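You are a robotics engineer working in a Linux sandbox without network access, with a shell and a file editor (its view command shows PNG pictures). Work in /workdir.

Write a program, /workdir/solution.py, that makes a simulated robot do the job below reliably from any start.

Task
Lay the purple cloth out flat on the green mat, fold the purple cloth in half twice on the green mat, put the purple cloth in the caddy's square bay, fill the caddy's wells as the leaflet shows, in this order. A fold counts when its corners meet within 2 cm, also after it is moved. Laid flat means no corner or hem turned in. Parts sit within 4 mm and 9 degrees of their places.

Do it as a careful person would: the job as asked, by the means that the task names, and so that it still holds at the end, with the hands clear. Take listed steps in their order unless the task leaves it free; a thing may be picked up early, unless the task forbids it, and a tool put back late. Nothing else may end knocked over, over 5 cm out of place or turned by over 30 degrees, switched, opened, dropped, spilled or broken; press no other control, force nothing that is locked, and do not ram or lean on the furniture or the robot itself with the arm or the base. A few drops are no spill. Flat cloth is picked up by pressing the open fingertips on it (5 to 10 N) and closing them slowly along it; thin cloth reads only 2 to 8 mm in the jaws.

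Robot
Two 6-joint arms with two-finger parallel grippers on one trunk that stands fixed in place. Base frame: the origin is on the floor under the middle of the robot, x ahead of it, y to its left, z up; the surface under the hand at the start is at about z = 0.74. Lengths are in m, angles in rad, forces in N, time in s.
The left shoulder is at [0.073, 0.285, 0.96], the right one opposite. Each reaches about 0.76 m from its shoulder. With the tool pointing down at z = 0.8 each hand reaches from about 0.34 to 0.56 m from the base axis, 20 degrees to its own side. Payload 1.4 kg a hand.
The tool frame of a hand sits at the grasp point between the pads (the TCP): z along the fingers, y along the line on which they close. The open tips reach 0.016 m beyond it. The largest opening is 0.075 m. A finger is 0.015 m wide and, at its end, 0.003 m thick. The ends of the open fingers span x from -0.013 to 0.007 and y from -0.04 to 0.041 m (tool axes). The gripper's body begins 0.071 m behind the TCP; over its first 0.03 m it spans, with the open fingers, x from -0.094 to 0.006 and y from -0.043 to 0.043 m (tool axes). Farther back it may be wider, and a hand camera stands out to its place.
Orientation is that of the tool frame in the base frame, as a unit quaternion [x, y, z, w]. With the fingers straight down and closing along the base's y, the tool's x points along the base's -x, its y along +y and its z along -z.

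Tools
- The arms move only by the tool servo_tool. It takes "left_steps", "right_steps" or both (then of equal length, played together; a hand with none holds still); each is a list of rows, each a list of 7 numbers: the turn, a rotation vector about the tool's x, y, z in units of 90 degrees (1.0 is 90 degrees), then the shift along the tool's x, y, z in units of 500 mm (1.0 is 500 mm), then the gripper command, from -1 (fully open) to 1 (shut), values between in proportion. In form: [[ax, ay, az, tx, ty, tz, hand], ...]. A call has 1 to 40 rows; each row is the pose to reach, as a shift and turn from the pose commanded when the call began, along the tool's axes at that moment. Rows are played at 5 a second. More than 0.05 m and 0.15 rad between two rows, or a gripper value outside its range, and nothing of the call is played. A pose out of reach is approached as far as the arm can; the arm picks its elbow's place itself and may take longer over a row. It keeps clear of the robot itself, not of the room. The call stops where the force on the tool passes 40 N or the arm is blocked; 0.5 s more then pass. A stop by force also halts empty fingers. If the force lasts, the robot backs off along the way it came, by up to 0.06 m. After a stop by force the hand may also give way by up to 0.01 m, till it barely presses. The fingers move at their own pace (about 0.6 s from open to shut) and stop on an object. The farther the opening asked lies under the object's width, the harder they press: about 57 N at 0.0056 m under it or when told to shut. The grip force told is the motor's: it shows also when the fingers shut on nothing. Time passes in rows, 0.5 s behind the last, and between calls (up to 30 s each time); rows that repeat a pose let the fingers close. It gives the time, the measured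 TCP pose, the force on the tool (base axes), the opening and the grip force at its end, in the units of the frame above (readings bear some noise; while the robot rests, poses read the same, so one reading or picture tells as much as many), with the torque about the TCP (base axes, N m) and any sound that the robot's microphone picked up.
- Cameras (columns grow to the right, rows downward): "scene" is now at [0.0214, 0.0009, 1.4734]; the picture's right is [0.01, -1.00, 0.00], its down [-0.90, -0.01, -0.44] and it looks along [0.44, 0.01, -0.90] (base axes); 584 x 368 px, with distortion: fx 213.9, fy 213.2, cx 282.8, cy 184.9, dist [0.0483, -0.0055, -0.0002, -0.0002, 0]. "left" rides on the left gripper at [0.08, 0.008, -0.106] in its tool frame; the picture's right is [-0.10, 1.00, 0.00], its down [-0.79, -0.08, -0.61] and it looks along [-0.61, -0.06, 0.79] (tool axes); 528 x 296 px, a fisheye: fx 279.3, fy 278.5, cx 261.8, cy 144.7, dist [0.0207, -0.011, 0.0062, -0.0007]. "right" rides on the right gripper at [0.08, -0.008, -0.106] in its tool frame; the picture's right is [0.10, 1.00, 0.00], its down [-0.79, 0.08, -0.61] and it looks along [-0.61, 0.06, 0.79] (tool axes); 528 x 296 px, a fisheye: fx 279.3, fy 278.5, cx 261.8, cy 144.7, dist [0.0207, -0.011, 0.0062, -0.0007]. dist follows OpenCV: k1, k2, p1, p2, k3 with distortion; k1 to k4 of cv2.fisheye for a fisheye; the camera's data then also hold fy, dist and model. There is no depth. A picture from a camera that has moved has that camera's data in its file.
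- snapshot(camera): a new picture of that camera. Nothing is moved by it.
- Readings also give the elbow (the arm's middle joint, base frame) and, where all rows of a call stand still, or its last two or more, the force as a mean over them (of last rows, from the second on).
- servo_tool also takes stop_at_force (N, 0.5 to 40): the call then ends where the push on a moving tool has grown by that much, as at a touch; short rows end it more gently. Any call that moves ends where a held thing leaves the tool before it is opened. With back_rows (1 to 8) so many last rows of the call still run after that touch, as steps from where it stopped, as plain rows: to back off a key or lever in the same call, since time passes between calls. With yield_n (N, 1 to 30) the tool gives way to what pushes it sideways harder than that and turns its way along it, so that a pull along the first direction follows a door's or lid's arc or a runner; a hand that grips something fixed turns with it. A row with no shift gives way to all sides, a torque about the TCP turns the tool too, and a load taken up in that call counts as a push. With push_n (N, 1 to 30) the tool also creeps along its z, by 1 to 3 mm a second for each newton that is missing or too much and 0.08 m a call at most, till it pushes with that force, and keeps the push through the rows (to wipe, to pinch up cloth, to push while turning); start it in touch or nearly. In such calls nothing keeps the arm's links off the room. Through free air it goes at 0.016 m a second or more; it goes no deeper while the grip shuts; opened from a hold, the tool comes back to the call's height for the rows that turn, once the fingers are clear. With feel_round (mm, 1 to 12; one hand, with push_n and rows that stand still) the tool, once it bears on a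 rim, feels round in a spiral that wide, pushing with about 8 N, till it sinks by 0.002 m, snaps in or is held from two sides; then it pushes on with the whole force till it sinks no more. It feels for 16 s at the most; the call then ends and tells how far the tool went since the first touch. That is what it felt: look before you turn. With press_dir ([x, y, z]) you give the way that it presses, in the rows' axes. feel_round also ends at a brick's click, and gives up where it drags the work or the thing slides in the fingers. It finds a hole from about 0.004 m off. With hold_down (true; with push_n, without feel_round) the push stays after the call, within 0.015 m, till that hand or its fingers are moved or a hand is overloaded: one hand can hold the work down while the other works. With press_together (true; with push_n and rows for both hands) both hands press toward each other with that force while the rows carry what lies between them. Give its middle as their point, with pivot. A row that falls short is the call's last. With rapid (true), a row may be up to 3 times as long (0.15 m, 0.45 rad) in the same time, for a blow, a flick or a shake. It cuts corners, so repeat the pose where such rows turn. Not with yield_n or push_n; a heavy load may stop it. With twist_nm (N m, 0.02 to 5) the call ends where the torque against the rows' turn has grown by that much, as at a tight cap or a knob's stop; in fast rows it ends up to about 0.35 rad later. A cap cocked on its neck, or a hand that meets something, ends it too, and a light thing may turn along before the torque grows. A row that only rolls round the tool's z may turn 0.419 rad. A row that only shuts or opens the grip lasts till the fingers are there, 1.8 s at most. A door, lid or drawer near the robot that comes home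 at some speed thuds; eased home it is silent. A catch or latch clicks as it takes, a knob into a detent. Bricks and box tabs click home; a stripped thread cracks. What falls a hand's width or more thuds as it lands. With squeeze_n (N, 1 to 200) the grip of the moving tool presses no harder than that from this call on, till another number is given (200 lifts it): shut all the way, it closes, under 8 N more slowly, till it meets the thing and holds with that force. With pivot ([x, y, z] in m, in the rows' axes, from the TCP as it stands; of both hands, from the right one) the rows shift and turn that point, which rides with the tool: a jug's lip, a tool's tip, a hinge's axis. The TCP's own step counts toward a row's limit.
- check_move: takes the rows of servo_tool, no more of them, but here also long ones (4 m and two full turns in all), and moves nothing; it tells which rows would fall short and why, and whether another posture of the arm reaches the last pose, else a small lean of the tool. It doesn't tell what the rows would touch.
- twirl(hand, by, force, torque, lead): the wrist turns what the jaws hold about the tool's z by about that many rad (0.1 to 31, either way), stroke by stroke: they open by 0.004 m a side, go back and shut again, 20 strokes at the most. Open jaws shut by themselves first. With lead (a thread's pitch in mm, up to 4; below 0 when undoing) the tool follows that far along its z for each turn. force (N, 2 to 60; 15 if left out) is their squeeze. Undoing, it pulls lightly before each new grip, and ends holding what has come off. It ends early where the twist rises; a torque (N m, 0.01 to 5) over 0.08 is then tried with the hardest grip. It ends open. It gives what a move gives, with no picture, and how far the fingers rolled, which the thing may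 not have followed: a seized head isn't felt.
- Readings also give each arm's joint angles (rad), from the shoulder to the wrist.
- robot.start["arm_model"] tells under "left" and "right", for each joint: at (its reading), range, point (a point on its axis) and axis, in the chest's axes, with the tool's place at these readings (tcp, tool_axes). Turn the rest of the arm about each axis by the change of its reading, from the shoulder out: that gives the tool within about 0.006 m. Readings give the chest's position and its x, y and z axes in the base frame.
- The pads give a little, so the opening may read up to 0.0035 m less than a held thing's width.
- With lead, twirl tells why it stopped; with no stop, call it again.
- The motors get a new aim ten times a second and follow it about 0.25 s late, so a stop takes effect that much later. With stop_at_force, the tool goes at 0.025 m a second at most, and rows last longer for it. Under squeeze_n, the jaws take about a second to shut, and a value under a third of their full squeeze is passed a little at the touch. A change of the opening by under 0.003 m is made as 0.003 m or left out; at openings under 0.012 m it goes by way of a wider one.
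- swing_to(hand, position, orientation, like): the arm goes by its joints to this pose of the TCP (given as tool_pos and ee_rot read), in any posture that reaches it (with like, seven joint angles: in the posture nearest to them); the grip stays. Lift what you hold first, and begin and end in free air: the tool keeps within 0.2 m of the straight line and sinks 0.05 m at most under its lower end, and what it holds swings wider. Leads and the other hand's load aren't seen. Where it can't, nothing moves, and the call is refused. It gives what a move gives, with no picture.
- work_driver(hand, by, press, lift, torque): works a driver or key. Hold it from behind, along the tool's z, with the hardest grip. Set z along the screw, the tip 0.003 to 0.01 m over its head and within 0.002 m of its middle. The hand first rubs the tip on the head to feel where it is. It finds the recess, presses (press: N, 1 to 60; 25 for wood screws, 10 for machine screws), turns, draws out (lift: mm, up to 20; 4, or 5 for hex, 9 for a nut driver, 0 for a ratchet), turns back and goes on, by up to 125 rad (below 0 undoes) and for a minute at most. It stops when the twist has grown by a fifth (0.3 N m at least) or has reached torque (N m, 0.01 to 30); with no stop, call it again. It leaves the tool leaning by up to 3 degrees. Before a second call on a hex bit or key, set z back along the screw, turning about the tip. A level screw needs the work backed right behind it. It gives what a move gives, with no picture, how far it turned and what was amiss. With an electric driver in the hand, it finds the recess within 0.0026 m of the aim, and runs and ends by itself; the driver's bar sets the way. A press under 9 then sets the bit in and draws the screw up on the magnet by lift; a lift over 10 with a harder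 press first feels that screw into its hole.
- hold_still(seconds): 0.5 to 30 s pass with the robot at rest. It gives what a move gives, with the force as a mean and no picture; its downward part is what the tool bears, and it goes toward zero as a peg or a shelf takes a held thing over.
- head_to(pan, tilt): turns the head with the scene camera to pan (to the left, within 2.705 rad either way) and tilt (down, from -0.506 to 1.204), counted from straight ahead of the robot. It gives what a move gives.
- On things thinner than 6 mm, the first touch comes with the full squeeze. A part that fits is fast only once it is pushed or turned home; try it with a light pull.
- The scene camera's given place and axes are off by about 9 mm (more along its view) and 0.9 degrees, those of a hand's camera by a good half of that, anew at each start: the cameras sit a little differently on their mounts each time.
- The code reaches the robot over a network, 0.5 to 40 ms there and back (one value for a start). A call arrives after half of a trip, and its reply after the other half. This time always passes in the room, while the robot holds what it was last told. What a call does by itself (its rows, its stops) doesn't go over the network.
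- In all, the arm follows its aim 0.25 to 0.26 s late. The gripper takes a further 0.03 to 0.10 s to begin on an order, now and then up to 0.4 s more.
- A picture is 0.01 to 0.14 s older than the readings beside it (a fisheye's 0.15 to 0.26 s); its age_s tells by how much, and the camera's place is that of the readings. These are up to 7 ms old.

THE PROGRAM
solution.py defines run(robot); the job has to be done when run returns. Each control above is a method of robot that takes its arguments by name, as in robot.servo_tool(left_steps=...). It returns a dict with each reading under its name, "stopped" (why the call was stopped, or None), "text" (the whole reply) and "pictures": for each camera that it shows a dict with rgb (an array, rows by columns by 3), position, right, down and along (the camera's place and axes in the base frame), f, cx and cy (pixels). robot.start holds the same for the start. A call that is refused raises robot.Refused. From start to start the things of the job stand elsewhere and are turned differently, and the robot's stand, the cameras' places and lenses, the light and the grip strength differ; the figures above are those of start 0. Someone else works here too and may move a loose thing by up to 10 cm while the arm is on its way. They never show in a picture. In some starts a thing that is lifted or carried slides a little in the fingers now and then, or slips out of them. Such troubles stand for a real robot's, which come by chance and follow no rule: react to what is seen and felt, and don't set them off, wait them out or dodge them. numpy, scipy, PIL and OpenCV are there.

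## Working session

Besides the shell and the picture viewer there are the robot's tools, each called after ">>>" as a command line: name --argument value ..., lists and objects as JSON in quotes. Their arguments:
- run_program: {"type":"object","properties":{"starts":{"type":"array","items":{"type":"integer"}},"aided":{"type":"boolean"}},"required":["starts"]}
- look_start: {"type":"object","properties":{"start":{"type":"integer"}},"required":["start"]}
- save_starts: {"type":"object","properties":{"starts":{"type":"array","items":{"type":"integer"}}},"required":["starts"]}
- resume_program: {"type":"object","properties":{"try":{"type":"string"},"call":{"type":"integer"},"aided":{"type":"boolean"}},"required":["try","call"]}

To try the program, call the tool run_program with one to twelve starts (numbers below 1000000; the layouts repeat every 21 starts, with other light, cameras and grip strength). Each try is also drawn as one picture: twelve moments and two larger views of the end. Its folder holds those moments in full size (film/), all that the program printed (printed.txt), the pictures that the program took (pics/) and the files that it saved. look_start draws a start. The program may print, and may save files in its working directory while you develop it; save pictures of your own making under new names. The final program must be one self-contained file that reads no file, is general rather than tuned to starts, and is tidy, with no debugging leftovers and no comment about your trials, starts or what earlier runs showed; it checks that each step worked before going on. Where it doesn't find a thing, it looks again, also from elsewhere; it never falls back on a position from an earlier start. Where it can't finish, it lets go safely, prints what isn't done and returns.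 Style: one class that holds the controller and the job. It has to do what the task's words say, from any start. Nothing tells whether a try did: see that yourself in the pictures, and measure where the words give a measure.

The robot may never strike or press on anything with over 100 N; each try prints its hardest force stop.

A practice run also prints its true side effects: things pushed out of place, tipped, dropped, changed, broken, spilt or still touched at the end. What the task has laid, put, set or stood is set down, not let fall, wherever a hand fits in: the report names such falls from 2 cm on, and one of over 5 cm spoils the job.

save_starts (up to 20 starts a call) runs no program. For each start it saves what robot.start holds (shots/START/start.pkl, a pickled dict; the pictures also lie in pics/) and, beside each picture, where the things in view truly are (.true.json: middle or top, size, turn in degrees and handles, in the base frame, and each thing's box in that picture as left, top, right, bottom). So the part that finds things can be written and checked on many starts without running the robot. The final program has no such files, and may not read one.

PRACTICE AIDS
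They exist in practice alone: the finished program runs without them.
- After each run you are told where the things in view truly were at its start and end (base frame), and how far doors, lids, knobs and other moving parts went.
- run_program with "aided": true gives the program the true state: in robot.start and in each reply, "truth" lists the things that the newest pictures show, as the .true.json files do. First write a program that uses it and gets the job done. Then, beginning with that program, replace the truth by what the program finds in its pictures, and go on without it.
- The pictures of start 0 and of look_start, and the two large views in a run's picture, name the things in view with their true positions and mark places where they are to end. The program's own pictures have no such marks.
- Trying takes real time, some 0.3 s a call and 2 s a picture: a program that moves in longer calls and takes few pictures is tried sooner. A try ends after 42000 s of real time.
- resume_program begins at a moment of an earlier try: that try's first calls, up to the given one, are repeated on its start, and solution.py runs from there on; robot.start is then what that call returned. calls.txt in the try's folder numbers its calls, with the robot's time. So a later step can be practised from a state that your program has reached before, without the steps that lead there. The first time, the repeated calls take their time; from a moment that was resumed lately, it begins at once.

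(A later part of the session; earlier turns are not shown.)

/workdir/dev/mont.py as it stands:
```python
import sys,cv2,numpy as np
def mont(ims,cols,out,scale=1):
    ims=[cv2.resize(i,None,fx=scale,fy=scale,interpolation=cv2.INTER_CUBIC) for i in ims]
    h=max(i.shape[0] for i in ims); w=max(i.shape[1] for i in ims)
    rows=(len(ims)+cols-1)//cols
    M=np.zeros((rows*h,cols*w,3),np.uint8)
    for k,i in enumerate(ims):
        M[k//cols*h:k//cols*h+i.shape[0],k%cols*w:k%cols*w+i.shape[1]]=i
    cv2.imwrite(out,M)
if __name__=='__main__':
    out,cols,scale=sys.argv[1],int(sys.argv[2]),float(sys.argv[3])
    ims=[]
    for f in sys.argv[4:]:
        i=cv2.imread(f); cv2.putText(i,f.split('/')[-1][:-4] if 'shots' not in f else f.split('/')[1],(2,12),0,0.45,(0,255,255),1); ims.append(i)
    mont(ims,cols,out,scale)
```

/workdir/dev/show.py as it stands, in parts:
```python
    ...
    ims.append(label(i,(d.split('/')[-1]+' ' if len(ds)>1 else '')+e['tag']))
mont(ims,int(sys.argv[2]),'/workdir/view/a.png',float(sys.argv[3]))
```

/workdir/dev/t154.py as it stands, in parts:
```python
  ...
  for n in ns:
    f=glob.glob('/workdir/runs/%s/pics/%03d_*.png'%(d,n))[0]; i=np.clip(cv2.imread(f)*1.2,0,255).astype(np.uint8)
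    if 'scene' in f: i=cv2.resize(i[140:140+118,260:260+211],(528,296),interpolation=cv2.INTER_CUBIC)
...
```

View /workdir/runs/236_start1033/film.png

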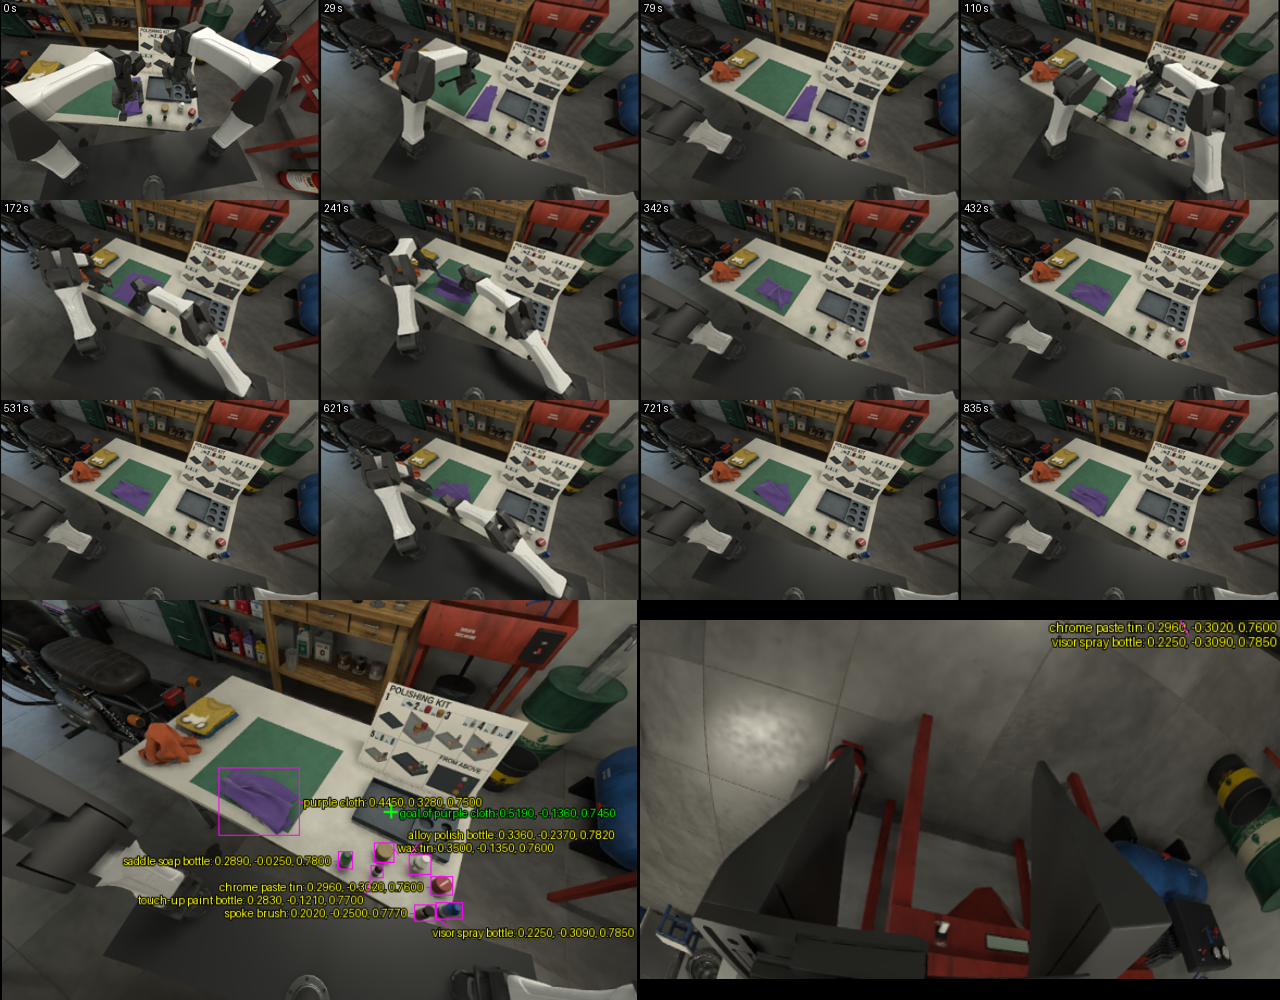

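```bash
cd /workdir && cat src/p0_head.py && sed -n 1,260p src/p4_cloth.py
```

```text
"""Lay the purple cloth flat, fold it twice, stow it in the caddy and fill the caddy's wells.

The green mat anchors the frame in which everything is measured. Each hand picture is
registered on the edges of the mat and the caddy, and these registrations keep a model of
each arm's errors up to date, so that all goals can be given as true poses.
"""
from collections import namedtuple
from contextlib import contextmanager, suppress
from functools import lru_cache
from itertools import combinations, product
from types import SimpleNamespace

import cv2
import numpy as np
from scipy.optimize import least_squares
from scipy.spatial.distance import cdist
from scipy.spatial.transform import Rotation

# ---- The robot -------------------------------------------------------------------------
SIDE = {"left": 1, "right": -1}
JOINT_RANGE = np.array([[-2.583, 3.019], [-1.536, 2.059], [0.035, 3.054],
                        [-1.536, 1.536], [0.035, 3.107], [-2.059, 2.059]])
JOINT_LAG = np.array([0.005, 0.016, 0.012, 0.007, 0.007, 0.006])
MOST_ROLL = 1.92
UPPER_ARM, FOREARM, WRIST_DROP = 0.264, np.array([0.245, 0.0, 0.06]), 0.074
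WRIST_TO_TCP = np.array([0.0439, 0.0, 0.1663])
DOWN = np.diag([-1.0, 1.0, -1.0])
UP = np.array([0.0, 0.0, 1.0])
FULL_OPENING = 0.075
TIP = np.array([0.0, 0.0, 0.016])
# Outline of the finger on the +y side as the hand camera sees it; y counts from its pad.
FINGER = np.array([[0.0082, 0.0221, -0.0532], [0.0072, 0.0071, -0.0141], [0.0054, 0.0033, 0.016],
                   [0.0046, 0.0007, 0.016], [-0.0052, 0.0006, 0.016], [-0.0166, 0.0003, 0.0004],
                   [-0.0393, 0.0008, -0.0276]])
# Balls round the wrist, the gripper, its camera and its fingers: place in the tool frame and radius.
HAND_BALLS = np.array([[-0.045, 0, -0.167, 0.055], [-0.042, 0, -0.068, 0.08], [0.082, 0, -0.118, 0.04], [-0.017, 0, -0.003, 0.052]])
SHOULDER_PLATE = ([-1, -0.42, 0.8], [0.146, 0.42, 0.845])
# Spread of an arm's errors: joint zeros, sag of joints 2 to 5, base place and tilt, tool place and tilt.
ARM_SPREAD = np.array([0.02, 0.03, 0.03, 0.04, 0.04, 0.04, 0.003, 0.003, 0.015, 0.015,
                       0.02, 0.02, 0.01, 0.012, 0.015, 0.02, 0.002, 0.002, 0.003, 0.007, 0.007, 0.007])

# ---- The things of the job -------------------------------------------------------------
TABLE_Z, MAT_Z, MAT_HALF = 0.74, 0.741, 0.22
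# The caddy's own frame: x away from the robot, y from the wells towards the square bay.
CADDY_HALF = np.array([0.0965, 0.1575])
BAY_MIDDLE, BAY_HALF, BAY_Z, WALL_Z = np.array([0.0, 0.061]), 0.0925, 0.745, 0.77
BLOCK_Z, WELL_Z = 0.766, 0.746
WELLS = np.array([[-0.060, -0.0665, 0.026], [0.002, -0.0665, 0.023], [0.060, -0.0665, 0.020],
                  [-0.068, -0.1265, 0.012], [-0.027, -0.1265, 0.014], [0.018, -0.1265, 0.016],
                  [0.066, -0.1265, 0.018]])
# The hands keep out of the room behind the caddy, where the leaflet leans.
LEAFLET_ROOM = ([0.135, -0.3, 0], [1, 0.3, 1.02])
# The parts by the leaflet's steps. For shares of the height, `profile` gives the share of the radius, `band` the
# edges of a label or lid, and `looks` the logarithms of red and blue over green and the brightness beside the table's.
Part = namedtuple("Part", "name step well radius height profile band looks")
TIN = (0, 0.91), (0.04, 0.97), (0.72, 0.97), (0.74, 1), (0.96, 1), (1, 0.94)
BOTTLE = (0, 0.9), (0.02, 1), (0.72, 1), (0.82, 0.58), (0.98, 0.58), (1, 0.52)
BRUSH = (0, 0.88), (0.02, 1), (0.6, 1), (0.62, 0.93), (0.74, 0.86), (0.98, 0.98), (1, 0.9)
PARTS = (
    Part("wax tin", 1, 0, 0.025, 0.040, TIN, (0.8,), ((0.4, 0.17, -0.4, 0.28), (0.7, 0.17, -0.45, 0.28), (1, 0.17, -0.35, 0.62))),
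    Part("chrome paste tin", 1, 1, 0.022, 0.040, TIN, (0.8,), ((0.4, 0.7, 0, 0.22), (0.7, 0.8, 0, 0.22), (1, 0.75, 0.03, 0.5))),
    Part("alloy polish bottle", 2, 2, 0.019, 0.085, BOTTLE, (0.46, 0.6),
         ((0.12, 0, -0.02, 0.55), (0.36, 0, -0.02, 0.67), (0.53, 0, -0.02, 0.34), (0.68, 0, 0, 0.75), (0.9, 0, 0, 0.85), (1, 0, 0, 1.3))),
    Part("touch-up paint bottle", 3, 3, 0.011, 0.060, BOTTLE, (0.44, 0.7),
         ((0.15, 0, -0.03, 0.22), (0.56, 0, 0, 0.55), (0.85, 0, 0, 0.2), (1, 0, 0, 0.33))),
    Part("spoke brush", 3, 4, 0.013, 0.075, BRUSH, (0.61, 0.74),
         ((0.15, 0.22, -0.36, 0.33), (0.48, 0.22, -0.36, 0.36), (0.88, 0.04, -0.03, 0.2), (1, 0.06, -0.04, 0.34))),
    Part("saddle soap bottle", 4, 6, 0.017, 0.080, BOTTLE, (0.24, 0.41),
         ((0.12, -0.3, -0.22, 0.27), (0.32, -0.05, -0.05, 0.5), (0.52, -0.4, -0.28, 0.3), (0.68, -0.4, -0.28, 0.32),
          (0.9, -0.48, -0.32, 0.3), (1, -0.4, -0.26, 0.52))),
    Part("visor spray bottle", 4, 5, 0.015, 0.090, BOTTLE, (0.24, 0.4),
         ((0.12, -0.22, 0.33, 0.3), (0.32, -0.03, 0.05, 0.55), (0.52, -0.28, 0.42, 0.36), (0.68, -0.3, 0.44, 0.37),
          (0.9, -0.4, 0.52, 0.33), (1, -0.3, 0.46, 0.54))))
CLOTH_SIDE, CLOTH_Z, STRIP_Z, STACK_Z, RAISED_Z = 0.30, 0.745, 0.747, 0.755, 0.763
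# A part is tilted by this angle as it enters its well.
DIP = 0.13
# The least x at which an upright hand can pinch a hem beside the robot's shoulder plate.
NEAREST_CORNER = (0.28, 0.32, 0.39, 0.45), (0.22, 0.25, 0.25, 0.215)
# In a bite at the cloth's edge, one fingertip comes down `depth` inside it and the other `outside` beside it.
# The soft arm is led into the cloth by `lead`, so that the outer fingertip slides and the inner one stays.
# The hand starts with `tilt`, and adds `tilting` to keep the outer fingertip down against the give of the wrist.
Bite = namedtuple("Bite", "depth outside tilt lead tilting")
CORNER_BITE = Bite(0.021, 0.011, 0.1, 0.005, 0)
STRIP_BITE = Bite(0.029, 0.011, 0.12, 0.021, 0.1)
STACK_BITE = Bite(0.027, 0.022, 0.15, 0.018, 0.13)
# A bite at a corner takes up this much of the cloth's length.
PLEAT = {"left": 0.0075, "right": 0.02}
# A hand that leans outwards as it bites keeps the side hem taut once it has straightened up.
BITE_LEAN = {"left": 0.1, "right": -0.45}
SPLAY = 0.1
# In the second fold, the fingers take the end of the strip this far from its corners.
STRIP_GRIP = 0.062
# Stations of the second fold: shift away from the corners' side, share of the way, height, tilt and roll.
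SECOND_FOLD = ((0, 0, 0.008, 0.1, 0), (0, 0.135, 0.065, 0.1, 0), (0, 0.31, 0.118, -0.05, 0),
               (0.012, 0.55, 0.134, -0.4, 0), (0.012, 0.81, 0.1, -0.85, 0.25), (-0.024, 0.96, 0.055, -1.1, 0.25),
               (-0.014, 1.02, 0.026, -1.1, 0.1), (0.001, 1.032, 0.018, -1.1, 0))
STOW_OPENING = 0.046
# For a short and a long way to the bay, the folded cloth arrives straight if drawn this far from its edge's middle.
STOW_ASIDE = (0.3, 0.45), (0.001, -0.006)
# It trails as if it ran on an axle this far behind the fingers.
TOWED_LENGTH = 0.1
# In the first fold, the hands start to lay the hanging cloth down this far before the middle of its place.
STRIP_START = 0.155
# A corner of the cloth's outline as seen from `eye`; `share` tells how much of a disc round it is cloth.
Corner = namedtuple("Corner", "point outward share eye")


class Trouble(Exception):
    """A step did not work out."""


class NoRoom(Trouble):
    """A part is so hemmed in that the hand cannot move it."""


    # ---- Handling the cloth ------------------------------------------------------------
    def survey_cloth(self):
        """The cloth's outline as the head sees it with the hands out of the way."""
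        self.park()
        for pan in (0.0, 0.5, -0.5):
            shape = cloth_shape(self.scene(pan), self.mat, np.arange(-0.36, 0.36, 0.002),
                                np.arange(-0.72, 0.4, 0.002), CLOTH_Z)
            if shape is not None and shape.area > 0.005:
                return shape
        raise Trouble("the purple cloth is not to be seen")

    def hover(self, goals, opening, rise=0.06):
        """Brings the hands over their poses from above."""
        self.rise(*goals, z=0.86)
        self.swing({hand: self.reach(hand, at_height(tip, 0.9), axes) for hand, (tip, axes) in goals.items()},
                   dict.fromkeys(goals, opening))
        self.follow({hand: [(tip + rise * UP, axes)] for hand, (tip, axes) in goals.items()}, adapt=True)

    def touch_down(self, goals, force, clear):
        """Lines the fingertips up `clear` over their poses, and sets them down with this force."""
        above = {hand: (tip + clear * UP, axes) for hand, (tip, axes) in goals.items()}
        self.follow({hand: [pose] for hand, pose in above.items()}, 0.012)
        self.settle({hand: pose[0] for hand, pose in above.items()}, 0.002)
        self.follow({hand: [pose] for hand, pose in goals.items()}, 0.01)
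        if force:
            self.press(goals, force)

    def plan_bite(self, hand, edge, closing, bite, flipped, best_lean=0.0):
        """The pose with one fingertip beside the cloth's edge and the other on the cloth, leaning only sideways."""
        options, span = [], bite.depth + bite.outside
        for lean, swivel in product(np.arange(-0.8, 0.96, 0.05), (0, 0.15, -0.15, 0.3, -0.3)):
            axes = jaw_axes(closing + swivel, bite.tilt, lean, flipped)
            inner = at_height(edge + bite.depth * towards(closing), MAT_Z + 0.005 * abs(axes[2, 0]) + np.tan(bite.tilt) * span / 2)
            options.append((abs(lean - best_lean) + 1.5 * abs(swivel), [(inner - span / 2 * towards(closing + swivel), axes)]))
        return self.choose(hand, options, span / np.cos(bite.tilt))[0][0]

    def bite(self, goals, closing, bite):
        """Pins the cloth with the inner fingertips and slowly brings the outer ones up to them. Gives the pinned spots."""
        self.grip(dict.fromkeys(goals, bite.depth + bite.outside))
        self.touch_down(goals, 7.0, 0.018)
        pinned = {}
        for _ in range(3):
            shares = np.r_[np.linspace(0, 1, 2 + int(max(map(self.width, goals)) / 0.007)), 1]
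            commands = {}
            for hand in goals:
                tip, axes = self.pose(hand)
                slide = self.width(hand) / 2 * axes[:, 1] * np.sign(axes[:, 1] @ towards(closing))
                pinned.setdefault(hand, tip + slide)
                point, axes, _ = forward(hand, self.command[hand])
                tilted = turn(bite.tilting * towards(closing - np.pi / 2)) @ axes
                point = point + (axes - tilted) @ TIP + bite.lead * towards(closing)
                commands[hand] = [inverse(hand, (point + share * slide * [1, 1, 0], tilted))[0] for share in shares]
            if self.play(commands, {hand: self.width(hand) * (1 - shares) for hand in goals}, squeeze_n=20):
                break
            self.opening.update({hand: self.width(hand) for hand in goals})
            self.press(goals)
        self.grip(dict.fromkeys(goals, 0.0), squeeze_n=200)
        return pinned

    def left_behind(self, hand, edge, closing, depth):
        """Whether a layer of the cloth still lies on the mat between `edge` and this depth."""
        view = self.look(hand)
        pixels = project(view, grid((*edge[:2], closing), np.linspace(depth / 2, depth, 8), np.linspace(-0.008, 0.008, 5), CLOTH_Z))
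        return (sample(view.purple, pixels) * (1 - sample(view.hidden, pixels, 1))).mean() > 0.4

    def holds_cloth(self, hand):
        return self.opening[hand] == 0 and self.width(hand) > 0.0008

    def carry(self, routes, step=0.02):
        done = self.follow(routes, step, adapt=True)
        if not all(self.holds_cloth(hand) for hand in routes):
            raise Trouble("the cloth slipped out of the fingers")
        if not done and any(np.linalg.norm(self.pose(hand)[0] - route[-1][0]) > 0.04 for hand, route in routes.items()):
            raise Trouble("an arm was held up while it carried the cloth")

    def put_down_cloth(self):
        """Lays whatever the hands still hold of the cloth out on the mat and lets go."""
        holding = [hand for hand in SIDE if self.holds_cloth(hand)]
        empty = [hand for hand in SIDE if hand not in holding]
        if empty:
            self.grip({hand: max(0.03, self.opening[hand]) for hand in empty})
            self.park(*empty)
        if holding:
            routes = {}
            for hand in holding:
                tip, axes = self.pose(hand)
                y = 0.12 * SIDE[hand] * (len(holding) - 1)
                stops = [[0.1, y, tip[2]], [-0.12, y, 0.765]] if tip[2] > 0.82 else [local(at_height(tip, 0.76), self.sheet)]
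                routes[hand] = [(place(stop, self.sheet), axes) for stop in stops]
            self.follow(routes, 0.02, adapt=True)
            self.grip({hand: 0.03 for hand in holding}, 3)
            self.park(*holding)

    @contextmanager
    def handling_cloth(self):
        """Frees the hands if the step within fails, so that another can be tried."""
        try:
            yield
        except Trouble as trouble:
            print(f"Trying again, as {trouble}.")
            self.put_down_cloth()

    # ---- Laying the cloth flat ---------------------------------------------------------
    def touchdown(self, sheet):
        """The farthest place (x and y in `sheet`) from which the hands can start to draw the hanging cloth down."""
        spots = np.array(list(product(np.arange(0, 0.221, 0.005), (0, -0.02, -0.04, 0.02, 0.04), [0])))
        fine = local(place(spots, sheet), self.mat)[:, 0] < np.where(spots[:, 1] < 0, 0.19, 0.235)
        for hand, side in SIDE.items():
            fine &= np.linalg.norm((place(spots + [0.018, 0.138 * side, 0], sheet) - arm_base(hand))[:, :2], axis=1) < 0.775
        return spots[np.argmax(fine + np.minimum(spots[:, 0], 0.19) + 0.1 * spots[:, 0] - 0.3 * np.abs(spots[:, 1])), :2]

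    def best_place(self, half, strains):
        """The frame on the mat, for a cloth of these half sides, at which the strains that it gives are least."""
        frames = [np.r_[place([x, y, 0], self.mat)[:2], self.mat[2] + yaw]
                  for x, y, yaw in product(np.linspace(-0.11, 0.11, 21), np.linspace(-0.055, 0.055, 11), np.linspace(-0.3, 0.3, 7))
                  if (np.abs(about_z(yaw)[:2, :2]) @ half + np.abs([x, y])).max() < MAT_HALF - 0.0145]
        return min(frames, key=lambda frame: np.sum(np.maximum(strains(frame), 0) ** 2) + 0.05 * np.sum((frame - self.mat) ** 2))

    def sheet_strains(self, frame):
        """What makes it hard for the arms to lay the open cloth here, and to take it up again."""
        near = {hand: place([-0.15, 0.15 * side, 0], frame) for hand, side in SIDE.items()}
        run_up, aside = self.touchdown(frame)
        return [0.21 - run_up, 8 * (0.17 - run_up), 0.5 * abs(aside), distance("right", near["right"]) - 0.48,
                *(weight * (least - point[0]) for point in near.values() for weight, least in ((0.4, 0.3), (8, 0.2)))]

    def strip_strains(self, frame):
        """What makes it hard for the arms to lay the cloth here in the first fold, and to fold it again."""
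        start = place([[-STRIP_START, -0.15, 0], [-STRIP_START, 0.15, 0]], frame)
        return [10 * (0.195 - start[:, 0].min()), 5 * (-0.24 - local(start, self.mat)[:, 0].min()),
                2 * (distance("left", place([0, -0.14, 0], frame)) - 0.43), distance("right", place([0, -0.14, 0], frame)) - 0.55]

    def lies_open(self, shape):
        """Whether the cloth lies in one layer, with its near hem stretched out."""
        seen = cloth_box(shape, self.sheet[2])[2]
        return shape.area > 0.82 * CLOTH_SIDE ** 2 and np.linalg.norm(seen[1] - seen[0]) > 0.9 * CLOTH_SIDE

    def lies_flat(self, shape):
        corners = cloth_box(shape, self.sheet[2])[2]
        sides = np.linalg.norm(corners - np.roll(corners, 1, 0), axis=1)
        diagonals = np.linalg.norm(corners[:2] - corners[2:], axis=1) / np.sqrt(2)
        # A corner under the robot's shoulder plate is seen cut off.
        least = 0.915 if corners[:, 0].min() > 0.195 else 0.88
        return (min(*sides, *diagonals) > least * CLOTH_SIDE and shape.area > 0.9 * CLOTH_SIDE ** 2
                and np.abs(local(corners, self.mat)[:, :2]).max() < MAT_HALF)

    def draw_away(self, shape):
        """Pulls the open cloth by a far corner till the near one is clear of the robot's body. Gives its outline."""
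        for _ in range(2):
            sheet, _, seen = cloth_box(shape, self.sheet[2])
            side, near, far = min((1, seen[1], seen[2]), (-1, seen[0], seen[3]), key=lambda entry: entry[1][0])
            lacking = np.interp(abs(near[1]), *NEAREST_CORNER) - near[0]
            if lacking < 0:
                break
            edge, closing = far + 0.012 * unit(near - far), sheet[2] - side * np.pi / 2
            hand, shift = min(SIDE, key=lambda hand: distance(hand, edge)), min(lacking + 0.035, 0.085) * towards(sheet[2] - 0.1 * side)
            goal = {hand: self.plan_bite(hand, edge, closing, CORNER_BITE, better_flipped(hand, (edge, closing)))}
            self.hover(goal, FULL_OPENING)
            pinned, axes = self.bite(goal, closing, CORNER_BITE._replace(lead=0.012))[hand], goal[hand][1]
            self.carry({hand: [(pinned + 0.015 * UP, axes), (pinned + 0.008 * UP + shift, axes)]}, 0.012)
            self.grip({hand: 0.025}, 2)
            shape = self.survey_cloth()
        return shape

    def choose_hem(self, shape):
        """The corners, for the right and the left hand, that most likely end one free hem."""
        options = []
        for pair in combinations(shape.corners, 2):
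            right, left = sorted(pair, key=lambda corner: corner.point @ towards(self.mat[2] + 2.0))
            length = np.linalg.norm(right.point - left.point)
            if abs(length / CLOTH_SIDE - 0.96) < 0.1 and max(distance("right", right.point), distance("left", left.point)) < 0.72:
                shadow = hem_shadow(shape.view, right.point, left.point)
                height, bonus = (RAISED_Z, 0.2) if shadow > 0.18 else (CLOTH_Z, 0)
                options.append((shadow + bonus - 2 * (right.share + left.share),
                                {"right": corner_at(right, height), "left": corner_at(left, height)}))
        if not options:
            raise Trouble("no free hem of the cloth is to be seen")
        return max(options, key=lambda option: option[0])[1]

    def inspect_corner(self, hand, corner):
        """The corner as the hand sees it from over the cloth, where it stands out against the table."""
        sight = towards(heading(corner.point - corner.eye)) + 0.7 * corner.outward
        roll = np.clip(wrap(heading(sight) - bearing(hand, corner.point)), -1.4, 1.4)
        self.rise(hand)
        self.swing({hand: self.viewpoint(hand, corner.point, 0.24, roll)}, {hand: FULL_OPENING})
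        return corner_near(self.look(hand), corner.point, corner.outward).point

    def plan_scoop(self, hand, point, inward, flipped):
        """The fingertips' way for slipping one finger under a raised corner."""
        options = []
        for swivel, tilt, lean, flip in product((0, -0.25, -0.5, 0.25), (0.7, 0.55, 0.85, 1.0), np.arange(-0.6, 0.61, 0.15), (0, 1)):
            way, end = towards(inward + swivel), point + (0.025 - 0.008 * abs(lean)) * towards(inward) + 0.01 * abs(lean) * UP
            axes = jaw_axes(inward + swivel, tilt, lean, flip)
            middle = 0.015 * axes[:, 1] * np.sign(axes[:, 1] @ way)
            poses = [(end - back * way + lift * UP + middle, axes) for back, lift in
                     ((0.036, 0.012), (0.036, -0.01), (0.008, -0.01), (0.006, 0.001))]
            room = self.clearance(poses[1], 0.03)[1]
            options.append((np.hypot(swivel, tilt - 0.7) + 2.5 * abs(lean) + 60 * max(0.015 - room, 0) + (flip != flipped), poses, flip))
        return self.choose(hand, options, 0.03, room=(-1, 0.002))

    def plan_nip(self, hand, tip, closing, flipped):
        """The most upright pose in which the hand can come down on `tip`."""
        options = []
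        for swivel, lean, aside, flip in product((0, 0.2, -0.2, 0.4, -0.4), np.arange(0, 1.1, 0.05), (0, 0.5, -0.5, 1, -1), (0, 1)):
            axes = turn(lean * towards(bearing(hand, tip) + aside - np.pi / 2)) @ jaw_axes(closing + swivel, 0, 0, flip)
            options.append((abs(swivel) + lean + abs(axes[2, 1]) + 0.3 * (flip != flipped), [(tip, axes), (tip + 0.05 * UP, axes)], flip))
        return self.choose(hand, options, 0.04)

    def scoop_corner(self, hand, poses):
        """Slips one finger under a corner that lies on other layers, higher or lower till the jaws hold that layer alone."""
        self.hover({hand: poses[0]}, 0.03, rise=0.03)
        self.look(hand)
        lift = 0
        for _ in range(3):
            self.follow({hand: poses[:1]}, 0.012)
            self.settle({hand: poses[0][0]}, 0.002)
            self.follow({hand: [(tip + lift * UP, axes) for tip, axes in poses[1:]]}, 0.006)
            self.grip({hand: 0.0}, 4, squeeze_n=200)
            if self.holds_cloth(hand) and self.width(hand) < 0.004:
                return
            lift += 0.005 if self.holds_cloth(hand) else -0.004
            self.grip({hand: 0.03}, 3)
        self.follow({hand: poses[:1]}, 0.012)

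    def nip_corner(self, hand, pose, raised):
        """Takes a corner from above, with the fingers centred on the cloth's tip if that stands up."""
        tip, axes = pose
        self.hover({hand: pose}, 0.042)
        view, offsets = self.look(hand), np.outer(np.arange(-0.03, 0.031, 0.001), unit(axes[:, 1] * [1, 1, 0]))
        across = sample(view.purple, project(view, tip + 0.01 * UP + offsets))
        if across.sum() < 6:
            raise Trouble("a corner of the cloth is not where it was expected")
        tip = tip + raised * across @ offsets / across.sum()
        self.touch_down({hand: (tip, axes)}, 0 if raised else 7.0, 0.028)
        self.grip({hand: 0.0}, 4, squeeze_n=200)

    def take_corner(self, hand, corner, facing):
        """Takes hold of a hem's corner. Gives the fingertips' offset from it, their spot on the hem and the hand's flip."""
        inward, closing, drawn_in = {"left": (-1.2, 0.2, 0.024), "right": (0.7, 0.5, -0.01)}[hand]
        point = self.inspect_corner(hand, corner)
        raised = point[2] > CLOTH_Z + 0.005
        flipped = better_flipped(hand, (point, facing + closing), (place([-0.13, 0.14 * SIDE[hand], 0], self.sheet), self.sheet[2]))
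        if raised and hand == "right":
            with suppress(Trouble):
                poses, flipped = self.plan_scoop(hand, point, facing + closing, flipped)
                self.scoop_corner(hand, poses)
                offset = self.pose(hand)[0] - point
        if not self.holds_cloth(hand):
            offset = (0.012 if raised else 0.017) * towards(facing + inward)
            tip = at_height(point + offset, RAISED_Z - 0.016 if raised else MAT_Z)
            poses, flipped = self.plan_nip(hand, tip, facing + closing, flipped)
            self.nip_corner(hand, poses[0], raised)
        if not self.holds_cloth(hand):
            raise Trouble(f"the {hand} hand missed its corner of the cloth")
        return offset, hem_spot(hand, offset + drawn_in * towards(facing), facing), flipped

    def carry_hem(self, hold, frame, stations, slack=-0.001):
        """Carries the hem's middle through stations: x and z in `frame`, the hands' tilt, and y if it is not 0."""
        routes = {hand: [(place([x, sum(y) - slack * SIDE[hand], z] + spot, frame), jaw_axes(frame[2], tilt, SPLAY * SIDE[hand], flipped))
                         for x, z, tilt, *y in stations] for hand, (spot, flipped) in hold.items()}
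```

```bash
cd /workdir && sed -n 260,510p src/p4_cloth.py; cat src/p6_job.py
```

```text
                         for x, z, tilt, *y in stations] for hand, (spot, flipped) in hold.items()}
        self.carry(routes)
        return {hand: route[-1][0] for hand, route in routes.items()}

    def make_room(self, pivot):
        """Leans the left hand, and swings its corner about the hem's other end, till the right arm can pass."""
        tip, axes = self.pose("left")
        line = towards(bearing("right", pivot))
        share = np.clip((0.21 - (tip - pivot) @ np.cross(UP, line)) / 0.08, 0, 1)
        if share > 0.2:
            goal = at_height(pivot + about_z(-0.16 * share) @ (tip - pivot) * 0.98, tip[2] + 0.03)
            self.carry({"left": [(tip + 0.025 * UP, axes), (goal, turn(-0.4 * share * line) @ axes)]})

    def take_free_hem(self, hem):
        """Takes the crumpled cloth by the ends of one hem. Gives how the hands hold it, and the hem's frame."""
        facing, hold, corners = heading(hem["left"].point - hem["right"].point) - np.pi / 2, {}, {}
        for hand in SIDE:
            offset, *hold[hand] = self.take_corner(hand, hem[hand], facing)
            if hand == "left":
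                self.make_room(hem["right"].point)
            corners[hand] = self.pose(hand)[0] - offset
        return hold, hem_frame(corners)

    def take_near_hem(self, shape):
        """Takes the open cloth by its near corners. Gives how the hands hold it, and the hem's frame."""
        seen = cloth_box(self.draw_away(shape), self.sheet[2])[2]
        corners = {"right": seen[0], "left": seen[1]}
        facing = hem_frame(corners)[2]
        flips = {hand: better_flipped(hand, (corners[hand], facing)) for hand in SIDE}

        def bites():
            return {hand: self.plan_bite(hand, corners[hand] - 0.011 * towards(facing + side * np.pi / 2),
                                         facing, CORNER_BITE, flips[hand], BITE_LEAN[hand]) for hand, side in SIDE.items()}

        self.hover(bites(), FULL_OPENING)
        corners = {hand: corner_near(self.look(hand), corners[hand], towards(facing + side * 0.75 * np.pi)).point
                   for hand, side in SIDE.items()}
        pinned = self.bite(bites(), facing, CORNER_BITE)
        if not all(self.holds_cloth(hand) and self.width(hand) < 0.01 for hand in SIDE):
            raise Trouble("a corner of the cloth was missed or bunched up")
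        spots = {hand: hem_spot(hand, pinned[hand] - corners[hand], facing) * [0, 1, 0] + [PLEAT[hand], 0, 0] for hand in SIDE}
        return {hand: (spots[hand], flips[hand]) for hand in SIDE}, hem_frame(corners)

    def spread(self, hold, start):
        """Lifts the cloth by one hem till it hangs open, and draws it down onto the mat."""
        sheet = self.sheet
        start[2] = sheet[2] + wrap(start[2] - sheet[2])
        for gone, turned, z, tilt in ((0.15, 0.15, 0.86, 0.1), (0.5, 0.55, 0.97, 0.4), (1, 1, 1.07, 0.4)):
            self.carry_hem(hold, start + (sheet - start) * [gone, gone, turned], [(0, z, tilt)], 0.005)
        run_up, aside = self.touchdown(sheet)
        self.carry_hem(hold, sheet, [(run_up, 1.045, 0.8, aside)])
        self.reply = self.robot.hold_still(seconds=1.0)
        righting = np.interp(place([-0.15, -0.15, 0], sheet)[0], (0.26, 0.3), (0.6, 0.4))
        tips = self.carry_hem(hold, sheet, [(run_up - share * (run_up + 0.146), z, 0.8 - righting * share, aside * max(1 - share / 0.8, 0))
                                            for share, z in ((0.3, 0.995), (0.57, 0.94), (0.79, 0.87), (0.92, 0.81), (1, 0.753))])
        self.settle({hand: tip + 0.008 * SIDE[hand] * towards(sheet[2] + np.pi / 2) for hand, tip in tips.items()}, 0.003, 1)
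        self.grip({hand: 0.03 for hand in SIDE}, 3)

    # ---- Folding and stowing -----------------------------------------------------------
    def fold_first(self, hold, start):
        """Lifts the near hem, lays the hanging cloth down from its other hem and brings the hems together."""
        strip = self.best_place([0.085, 0.155], self.strip_strains)
        frame = np.r_[place([-STRIP_START, 0, 0], strip)[:2], strip[2]]
        self.carry_hem(hold, start, [(0, 0.8, 0.3)], 0.003)
        self.carry_hem(hold, frame, [(0.11, 1.05, 0.3), (0, 1.045, 0.3)])
        self.reply = self.robot.hold_still(seconds=1.0)
        self.carry_hem(hold, frame, [(0.115, 0.99, 0.2), (0.225, 0.935, 0.2), (0.235, 0.89, 0.2), (0.17, 0.86, 0.3)])
        hem = hem_frame({hand: outer_corner(self.look(hand), place([0.06, 0.15 * side, CLOTH_Z], frame), frame[2], side)
                         for hand, side in SIDE.items()})
        # The upper layer is laid to the left by half of what it gains as the inner one of the next fold.
        # That is less if the strip is drawn along for that fold.
        aside = 0.014 - 0.026 * np.linalg.norm(self.plan_strip_move(hem))
        hold = {hand: (spot + [0, aside, 0], flipped) for hand, (spot, flipped) in hold.items()}
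        stations = (0.165, 0.875, 0.25), (0.115, 0.848, 0.3), (0.068, 0.818, 0.4), (0.025, 0.778, 0.4), (0, 0.758, 0.4)
        self.settle(self.carry_hem(hold, hem, stations), 0.002, 2)
        # The taut hem springs towards the hand that opens last.
        for hand in ("right", "left"):
            self.grip({hand: 0.025}, 2)
        self.folds = 1

    def bite_strip(self, hand, shape):
        """Takes both layers at the strip's right end. Gives the bitten edge, the pinned spot, the near corners and the flip."""
        strip, _, seen = cloth_box(shape, self.mat[2])
        closing, ends = strip[2] + np.pi / 2, {}
        flipped = better_flipped(hand, ((seen[0] + seen[3]) / 2, closing), ((seen[1] + seen[2]) / 2, closing))
        for end, corner in (("left", seen[1]), ("right", seen[0])):
            self.hover({hand: (corner - 0.005 * towards(strip[2]), jaw_axes(closing, 0, 0, flipped))}, FULL_OPENING, rise=0.08)
            ends[end] = outer_corner(self.look(hand), at_height(corner, STRIP_Z), strip[2], SIDE[end])
        closing = heading(ends["left"] - ends["right"])
        edge = at_height(ends["right"] + STRIP_GRIP * towards(closing - np.pi / 2), CLOTH_Z)
        self.follow({hand: [(edge + 0.05 * UP, jaw_axes(closing, 0.1, 0, flipped))]}, adapt=True)
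        edge = edge_near(self.look(hand), edge, closing)
        # A stretched arm gives way more.
        bite = STRIP_BITE._replace(lead=STRIP_BITE.lead * max(distance(hand, edge) / 0.42, 1))
        return edge, self.bite({hand: self.plan_bite(hand, edge, closing, bite, flipped)}, closing, bite)[hand], ends, flipped

    def tow_strip(self, hand, raised, end, move):
        """Draws the strip along by its raised end. Gives the frame of its other end, moved as that is seen to move."""
        (tip, axes), outlines = raised, []
        taut = tip - 0.066 * towards(end[2] + np.pi / 2) - 0.045 * UP
        for moved, route in ((0, []), (move, [(taut, axes), (taut + move, axes)])):
            self.carry({hand: route + [(tip + moved, about_z(0.3) @ axes)]}, 0.015)
            outlines.append(cloth_near(self.look(hand), place([0.075, -0.03, STRIP_Z], end) + moved, 0.13).edge)
        before = local(outlines[0], end)
        before = before[before[:, 1] > -0.06]
        return least_squares(lambda frame: cdist(place(before, frame), outlines[1]).min(1), end + move,
                             loss="soft_l1", f_scale=0.001, x_scale=[0.01, 0.01, 0.1]).x

    def plan_strip_move(self, strip):
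        """The move along itself that brings the strip's middle as near to the right arm as it needs it."""
        crease = place([[0, 0, 0], [0.08, 0, 0], [0.16, 0, 0]], strip)
        moves = [length * towards(strip[2] - np.pi / 2) for length in np.arange(0.04, 0.25, 0.005)]
        moves = [move for move in moves if (local(crease + move, self.mat)[:, :2] + MAT_HALF > [0.022, 0.018]).all()]
        return min([np.zeros(3)] + moves, key=lambda move: max(distance("right", crease[1] + move), 0.54) + 0.3 * np.linalg.norm(move))

    def shortfall(self, end):
        """How much farther the strip's raised end has to go, as told by the place where the fold has begun to form."""
        crease = edge_near(self.scene(), place([0.03, -0.16, STACK_Z], end), end[2] + np.pi / 2)
        return np.clip(0.7 * (-local(crease, end)[1] - 0.152), -0.008, 0.01)

    def fold_second(self, shape):
        """Lays the strip's right end over onto its left end, where the right hand will reach the fold."""
        hand = "left"
        edge, start, ends, flipped = self.bite_strip(hand, shape)
        strip = hem_frame(ends)
        end = np.r_[ends["left"][:2], strip[2]]
        # The strip is as much longer than the cloth as its layers are out of step.
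        surplus = np.clip(np.linalg.norm(ends["left"] - ends["right"]) - CLOTH_SIDE, 0, 0.014)
        first, span = local(start, end), -0.0025 - 0.55 * surplus - 2 * local(start, strip)[1]

        def route():
            # It ends sideways with the near side raised, which draws the drooping corners out to their full length.
            return [(place(first + [aside, share * span, height], end),
                     turn(roll * towards(end[2] + np.pi / 2)) @ jaw_axes(end[2] + np.pi / 2, tilt, 0, flipped))
                    for aside, share, height, tilt, roll in SECOND_FOLD]

        self.lift_layers(hand, route()[:3], edge, strip[2] + np.pi / 2, 0.024)
        move = self.plan_strip_move(strip)
        if move.any():
            end = self.tow_strip(hand, route()[2], end, move)
        # The farther the right hand has to reach into the bay, the more the upper layers fall back on the way there.
        allowance = np.array([0.02, 0.032]) * (distance("right", self.bay()) - 0.565)
        first[0] += allowance[0]
        self.folds = 2
        self.carry({hand: route()[3:6]})
        span += allowance[1] + self.shortfall(end)
        self.carry({hand: route()[6:]})
        self.settle({hand: route()[-1][0]}, 0.002, 2)
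        self.slip_out(hand, 0.03)

    def slip_out(self, hand, opening):
        """Lets go of the cloth and draws the fingers back along themselves."""
        self.grip({hand: opening}, 3)
        tip, axes = self.pose(hand)
        self.follow({hand: [(tip - 0.04 * axes[:, 2], axes)]}, 0.015, adapt=True)

    def lift_layers(self, hand, route, edge, closing, depth):
        """Lifts the pinched layers along `route`, and lays them back if one of them stays on the mat."""
        self.carry({hand: route[1:]})
        if self.left_behind(hand, edge, closing, depth):
            self.carry({hand: route[-2::-1]})
            self.grip({hand: 0.03}, 3)
            raise Trouble("the fingers missed a layer of the cloth")

    def bay(self):
        return np.r_[place(at_height(BAY_MIDDLE, 0), self.caddy)[:2], self.caddy[2]]

    def plan_towing(self, hand, middle, closing, bite):
        """The pose in which the hand takes the folded cloth's edge near its middle, and a route that keeps that edge level."""
        bay = self.bay()
        aside = np.interp(local(middle, bay)[1], *STOW_ASIDE)
        if hand == "left":
            end, oversteer, heights = [-0.07, 0.225, 0], 0, ((0.225, 0.26), (0.76, 0.768))
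        else:
            end, oversteer = [0, -0.054, 0], 0.5 * (distance(hand, bay) < 0.6)
            heights = (-0.055, -0.025, 0.03, 0.13, 0.255), (0.77, 0.8, 0.822, 0.825, 0.772)
        lean = np.interp(max(distance(hand, middle), distance(hand, place(end, bay))), (0.45, 0.61), (0, 0.55))
        flipped = better_flipped(hand, (middle, closing), (place(end, bay), bay[2] + np.pi / 2))
        edge, goal = middle + aside * towards(closing - np.pi / 2), np.add(end, [aside, 0, 0])
        pose = self.plan_bite(hand, edge, closing, bite, flipped, lean)
        square = about_z(-closing - wrap(heading(pose[1][:, 1]) - closing, np.pi)) @ pose[1]
        grips = [(abs(roll) + tilt + 25 * lift, lift, about_x(roll) @ about_y(tilt) @ square)
                 for roll, tilt, lift in product(np.arange(-0.8, 0.81, 0.04), (-0.1, 0.05, 0.2, 0.35), (0, 0.006, 0.012, 0.018))]
        return pose, [self.choose(hand, [(cost, [(place([x, y, np.interp(y, *heights) + lift], bay), about_z(bay[2] + trailing) @ axes)])
                                         for cost, lift, axes in grips], STOW_OPENING, room=(-1, 0.008))[0][0]
                      for x, y, trailing in towing_track(local(edge + bite.depth * towards(closing), bay), closing - bay[2], goal, oversteer)]

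    def stow(self, shape):
        """Draws the folded cloth by its closed edge into the bay, or first to where the right hand reaches it."""
        stack, size, _ = cloth_box(shape, self.mat[2])
        edge = place([0, -size[1] / 2, STACK_Z], stack)
        hand = "left"
        with suppress(Trouble):
            self.plan_towing("right", edge, stack[2] + np.pi / 2, STACK_BITE)
            hand = "right"
        self.swing({hand: self.viewpoint(hand, edge, 0.28)}, {hand: FULL_OPENING})
        seen = cloth_box(cloth_near(self.look(hand), at_height(stack, STACK_Z), 0.15), stack[2])[2]
        edge, closing = (seen[0] + seen[3]) / 2, heading(seen[3] - seen[0]) + np.pi / 2
        bite = STACK_BITE
        for tries_left in (2, 1, 0):
            self.hover({hand: self.plan_towing(hand, edge, closing, bite)[0]}, FULL_OPENING)
            pose, route = self.plan_towing(hand, edge_near(self.look(hand), edge, closing), closing, bite)
            pinned = self.bite({hand: pose}, closing, bite)[hand]
            # Jaws that hold fewer or more than the four layers would draw them apart.
            if 0.0068 < self.width(hand) < 0.0105 or not tries_left:
                break
            bite = bite._replace(depth=bite.depth + 0.005 * np.sign(0.008 - self.width(hand)))
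            self.slip_out(hand, 0.03)
        self.carry({hand: [(at_height(pinned, 0.765), pose[1])] + route}, 0.015)
        self.settle({hand: route[-1][0]}, 0.003, 1)
        self.slip_out(hand, STOW_OPENING)

    def looks_folded(self, shape):
        """Whether the outline is that of the cloth after the folds that were made."""
        size = cloth_box(shape, self.mat[2])[1]
        return (self.folds > 0 and np.abs(size - [0.165, 0.3 if self.folds == 1 else 0.165]).max() < 0.035
                and shape.area > (0.9 - 0.1 * self.folds) * size.prod())

    def lies_in_bay(self, shape):
        return np.abs(local(shape.middle, self.bay())[:2]).max() < 0.03

    def lay_flat(self):
        """Spreads the cloth till it is seen to lie flat on the mat. Gives its outline."""
        for _ in range(7):
            shape = self.survey_cloth()
            if self.lies_flat(shape):
                return shape
            with self.handling_cloth():
                self.spread(*self.take_near_hem(shape) if self.lies_open(shape) else self.take_free_hem(self.choose_hem(shape)))
        raise Trouble("the cloth could not be laid flat")

    def pack_cloth(self):
        """Lays, folds and stows the cloth, each time going on from the state in which it is seen."""
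        shape = self.lay_flat()
        for _ in range(10):
            if self.folds == 2 and self.lies_in_bay(shape):
                return
            if not self.looks_folded(shape):
                self.folds = 0
                if not self.lies_open(shape):
                    shape = self.lay_flat()
            with self.handling_cloth():
                if self.folds == 0:
                    self.fold_first(*self.take_near_hem(shape))
                elif self.folds == 1:
                    self.fold_second(shape)
                else:
                    self.stow(shape)
            shape = self.survey_cloth()
        raise Trouble("the cloth could not be folded and stowed")


    # ---- The job -----------------------------------------------------------------------
    def get_bearings(self):
        self.park()
        self.find_mat()
        for hand in SIDE:
            self.calibrate(hand)
            self.park(hand)
        self.survey_table()
        self.sheet = self.best_place([CLOTH_SIDE / 2] * 2, self.sheet_strains)

    def let_go(self):
        """Sets down whatever the hands still hold, and takes them out of the way."""
        for part in list(self.held):
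            tip, axes = self.carrying_pose(part, spot_under(part, self.poses[part]), self.pose("right")[1])
            self.rise("right")
            self.follow({"right": [(at_height(tip, 0.9), axes), (tip, axes)]}, 0.015, adapt=True)
            self.release_part(part)
        self.put_down_cloth()

    def work(self):
        """Does the steps in their order, and says which of them are not done."""
        steps = [(self.get_bearings, "finding the things"), (self.pack_cloth, "folding and stowing the cloth"),
                 (self.fill_wells, "filling the wells")]
        try:
            while steps:
                steps[0][0]()
                del steps[0]
        except (Trouble, self.robot.Refused) as trouble:
            print(f"Not done: {', '.join(name for _, name in steps)} ({trouble}).")
        with suppress(Trouble, self.robot.Refused):
            self.let_go()
```

```bash
cd /workdir && ls runs/236_start1033/pics | grep png | tr '\n' ' ' | cut -c1-3000; echo; sed -n 1,200p runs/236_start1033/calls.txt | cut -c1-60 | awk 'NR>60' | tr '\n' ';' | cut -c1-5000; cat dev/t153.py
```

```text
000_left.png 000_right.png 000_scene.png 007_scene.png 010_scene.png 012_left.png 015_left.png 017_left.png 020_left.png 022_left.png 025_left.png 030_right.png 032_right.png 035_right.png 037_right.png 039_right.png 042_right.png 047_scene.png 051_right.png 054_scene.png 057_left.png 062_left.png 075_right.png 080_right.png 102_scene.png 107_left.png 109_right.png 132_scene.png 136_left.png 139_right.png 158_left.png 160_right.png 167_scene.png 169_scene.png 172_left.png 176_left.png 185_right.png 190_right.png 217_right.png 227_scene.png 230_left.png 234_left.png 244_right.png 248_right.png 278_scene.png 281_left.png 285_left.png 296_right.png 300_right.png 324_right.png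 339_scene.png 342_left.png 346_left.png 358_scene.png 361_left.png 365_left.png 375_right.png 379_right.png 398_scene.png 401_left.png 405_left.png 413_right.png 417_right.png 444_right.png 460_scene.png 463_left.png 467_left.png 475_right.png 479_right.png 503_right.png 

61 118.6 s servo_tool;62 119.6 s hold_still;63 119.6 s snapshot;64 121.0 s servo_tool;65 121.7 s servo_tool;66 122.5 s servo_tool;67 125.2 s servo_tool;68 131.8 s servo_tool;69 134.0 s servo_tool;70 136.4 s servo_tool;71 139.3 s servo_tool;72 142.8 s servo_tool;73 144.3 s hold_still;74 150.9 s servo_tool;75 151.7 s servo_tool;76 153.7 s servo_tool;77 155.3 s servo_tool;78 156.0 s swing_to;79 163.4 s servo_tool;80 163.4 s snapshot;81 171.0 s servo_tool;82 172.4 s servo_tool;83 173.4 s hold_still;84 173.4 s snapshot;85 174.6 s hold_still;86 174.6 s snapshot;87 176.3 s servo_tool;88 177.7 s servo_tool;89 178.4 s servo_tool;90 179.1 s servo_tool;91 179.9 s servo_tool;92 180.8 s servo_tool;93 181.6 s servo_tool;94 182.3 s servo_tool;95 183.1 s servo_tool;96 183.8 s servo_tool;97 186.5 s servo_tool;98 187.2 s servo_tool;99 188.5 s servo_tool;100 190.5 s servo_tool;101 197.9 s servo_tool;102 198.6 s servo_tool;103 199.8 s servo_tool;104 201.3 s servo_tool;105 204.1 s servo_tool;106 204.8 s servo_tool;107 204.8 s snapshot;108 212.1 s servo_tool;109 213.5 s servo_tool;110 214.5 s hold_still;111 214.6 s snapshot;112 215.7 s hold_still;113 215.8 s snapshot;114 217.5 s servo_tool;115 218.8 s servo_tool;116 219.6 s servo_tool;117 220.3 s servo_tool;118 221.1 s servo_tool;119 222.1 s servo_tool;120 222.8 s servo_tool;121 223.6 s servo_tool;122 224.3 s servo_tool;123 226.5 s servo_tool;124 227.2 s servo_tool;125 228.8 s servo_tool;126 233.8 s servo_tool;127 235.4 s hold_still;128 240.8 s servo_tool;129 241.8 s hold_still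;130 241.9 s snapshot;131 243.1 s hold_still;132 243.1 s snapshot;133 247.7 s servo_tool;134 249.0 s servo_tool;135 250.8 s servo_tool;136 258.6 s servo_tool;137 259.4 s servo_tool;138 259.4 s snapshot;139 260.3 s servo_tool;140 260.3 s snapshot;141 264.3 s servo_tool;142 265.3 s hold_still;143 265.4 s snapshot;144 266.9 s servo_tool;145 268.3 s servo_tool;146 269.3 s hold_still;147 269.3 s snapshot;148 270.6 s servo_tool;149 271.4 s servo_tool;150 272.6 s servo_tool;151 275.3 s servo_tool;152 277.1 s servo_tool;153 283.7 s servo_tool;154 284.7 s hold_still;155 284.7 s snapshot;156 287.8 s servo_tool;157 288.9 s servo_tool;158 290.0 s hold_still;159 290.0 s snapshot;160 291.4 s servo_tool;161 292.1 s servo_tool;162 292.9 s servo_tool;163 295.6 s servo_tool;164 297.2 s servo_tool;165 298.5 s servo_tool;166 299.6 s servo_tool;167 300.4 s servo_tool;168 303.3 s servo_tool;169 304.9 s servo_tool;170 306.6 s servo_tool;171 308.0 s servo_tool;172 308.7 s servo_tool;173 309.5 s servo_tool;174 310.2 s servo_tool;175 313.1 s servo_tool;176 315.0 s servo_tool;177 316.3 s servo_tool;178 317.5 s servo_tool;179 318.7 s servo_tool;180 319.4 s swing_to;181 321.2 s servo_tool;182 323.0 s servo_tool;183 324.0 s hold_still;184 324.0 s snapshot;185 325.0 s servo_tool;186 326.4 s servo_tool;187 333.9 s servo_tool;188 334.7 s servo_tool;189 335.8 s servo_tool;190 337.6 s servo_tool;191 341.7 s servo_tool;192 342.5 s servo_tool;193 342.5 s snapshot;194 345.7 s servo_tool;195 346.7 s hold_still;196 346.8 s snapshot;197 348.1 s servo_tool;198 349.5 s servo_tool;199 350.5 s hold_still;200 350.6 s snapshot;
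import sys,glob,cv2,numpy as np
sys.path.insert(0,'/workdir')
from mont import *
ims=[]
d='/workdir/runs/'+sys.argv[1]
fs=sorted(glob.glob(d+'/pics/*_right.png'))
if '-' in sys.argv[2]:
    a,b=map(int,sys.argv[2].split('-')); fs=[f for f in fs if a<=int(f.split('/')[-1].split('_')[0])<=b]
else: fs=[f for f in fs if str(int(f.split('/')[-1].split('_')[0])) in sys.argv[2].split(',')]
for f in fs:
    i=np.clip(cv2.imread(f)*1.3,0,255).astype(np.uint8); cv2.putText(i,f.split('/')[-1][:4],(2,14),0,.5,(0,255,255)); ims.append(i)
mont(ims,int(sys.argv[3]),'/workdir/view/%s.png'%(sys.argv[5] if len(sys.argv)>5 else 'a'),float(sys.argv[4]))
```

```bash
cd /workdir && ls mont.py dev/mont.py 2>&1; cat > dev/t200.py <<'E'
import sys,glob,cv2,numpy as np
# usage: t200.py RUNDIR names(comma) cols [scale]
d='/workdir/runs/'+sys.argv[1]
ims=[]
for n in sys.argv[2].split(','):
    f=glob.glob(d+'/pics/%03d_*.png'%int(n))[0]
    i=cv2.imread(f)
    if 'scene' in f:
        h=cv2.cvtColor(i,cv2.COLOR_BGR2HSV); m=(h[...,0]>120)&(h[...,0]<150)&(h[...,1]>70)&(h[...,2]>50)
        n_,l,s,c=cv2.connectedComponentsWithStats(m.astype(np.uint8)); k=1+np.argmax(s[1:,4]); x,y=c[k].astype(int)
        x=np.clip(x,88,i.shape[1]-88); y=np.clip(y,50,i.shape[0]-50)
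        i=cv2.resize(i[y-49:y+50,x-88:x+88],(528,296),interpolation=cv2.INTER_CUBIC)
    i=np.clip(i*1.35,0,255).astype(np.uint8); cv2.putText(i,f.split('/')[-1][:9],(2,14),0,.5,(0,255,255)); ims.append(i)
c=int(sys.argv[3]); ims+= [np.zeros_like(ims[0])]*(-len(ims)%c)
o=np.vstack([np.hstack(ims[k:k+c]) for k in range(0,len(ims),c)])
s=float(sys.argv[4]) if len(sys.argv)>4 else 1
cv2.imwrite('/workdir/view/a.png',cv2.resize(o,None,fx=s,fy=s,interpolation=cv2.INTER_AREA))
E
python3 dev/t200.py 236_start1033 54,102,107,109,132,136,139,158,160,167,169,172 3 0.9
```

```text
ls: cannot access 'mont.py': No such file or directory
dev/mont.py
```

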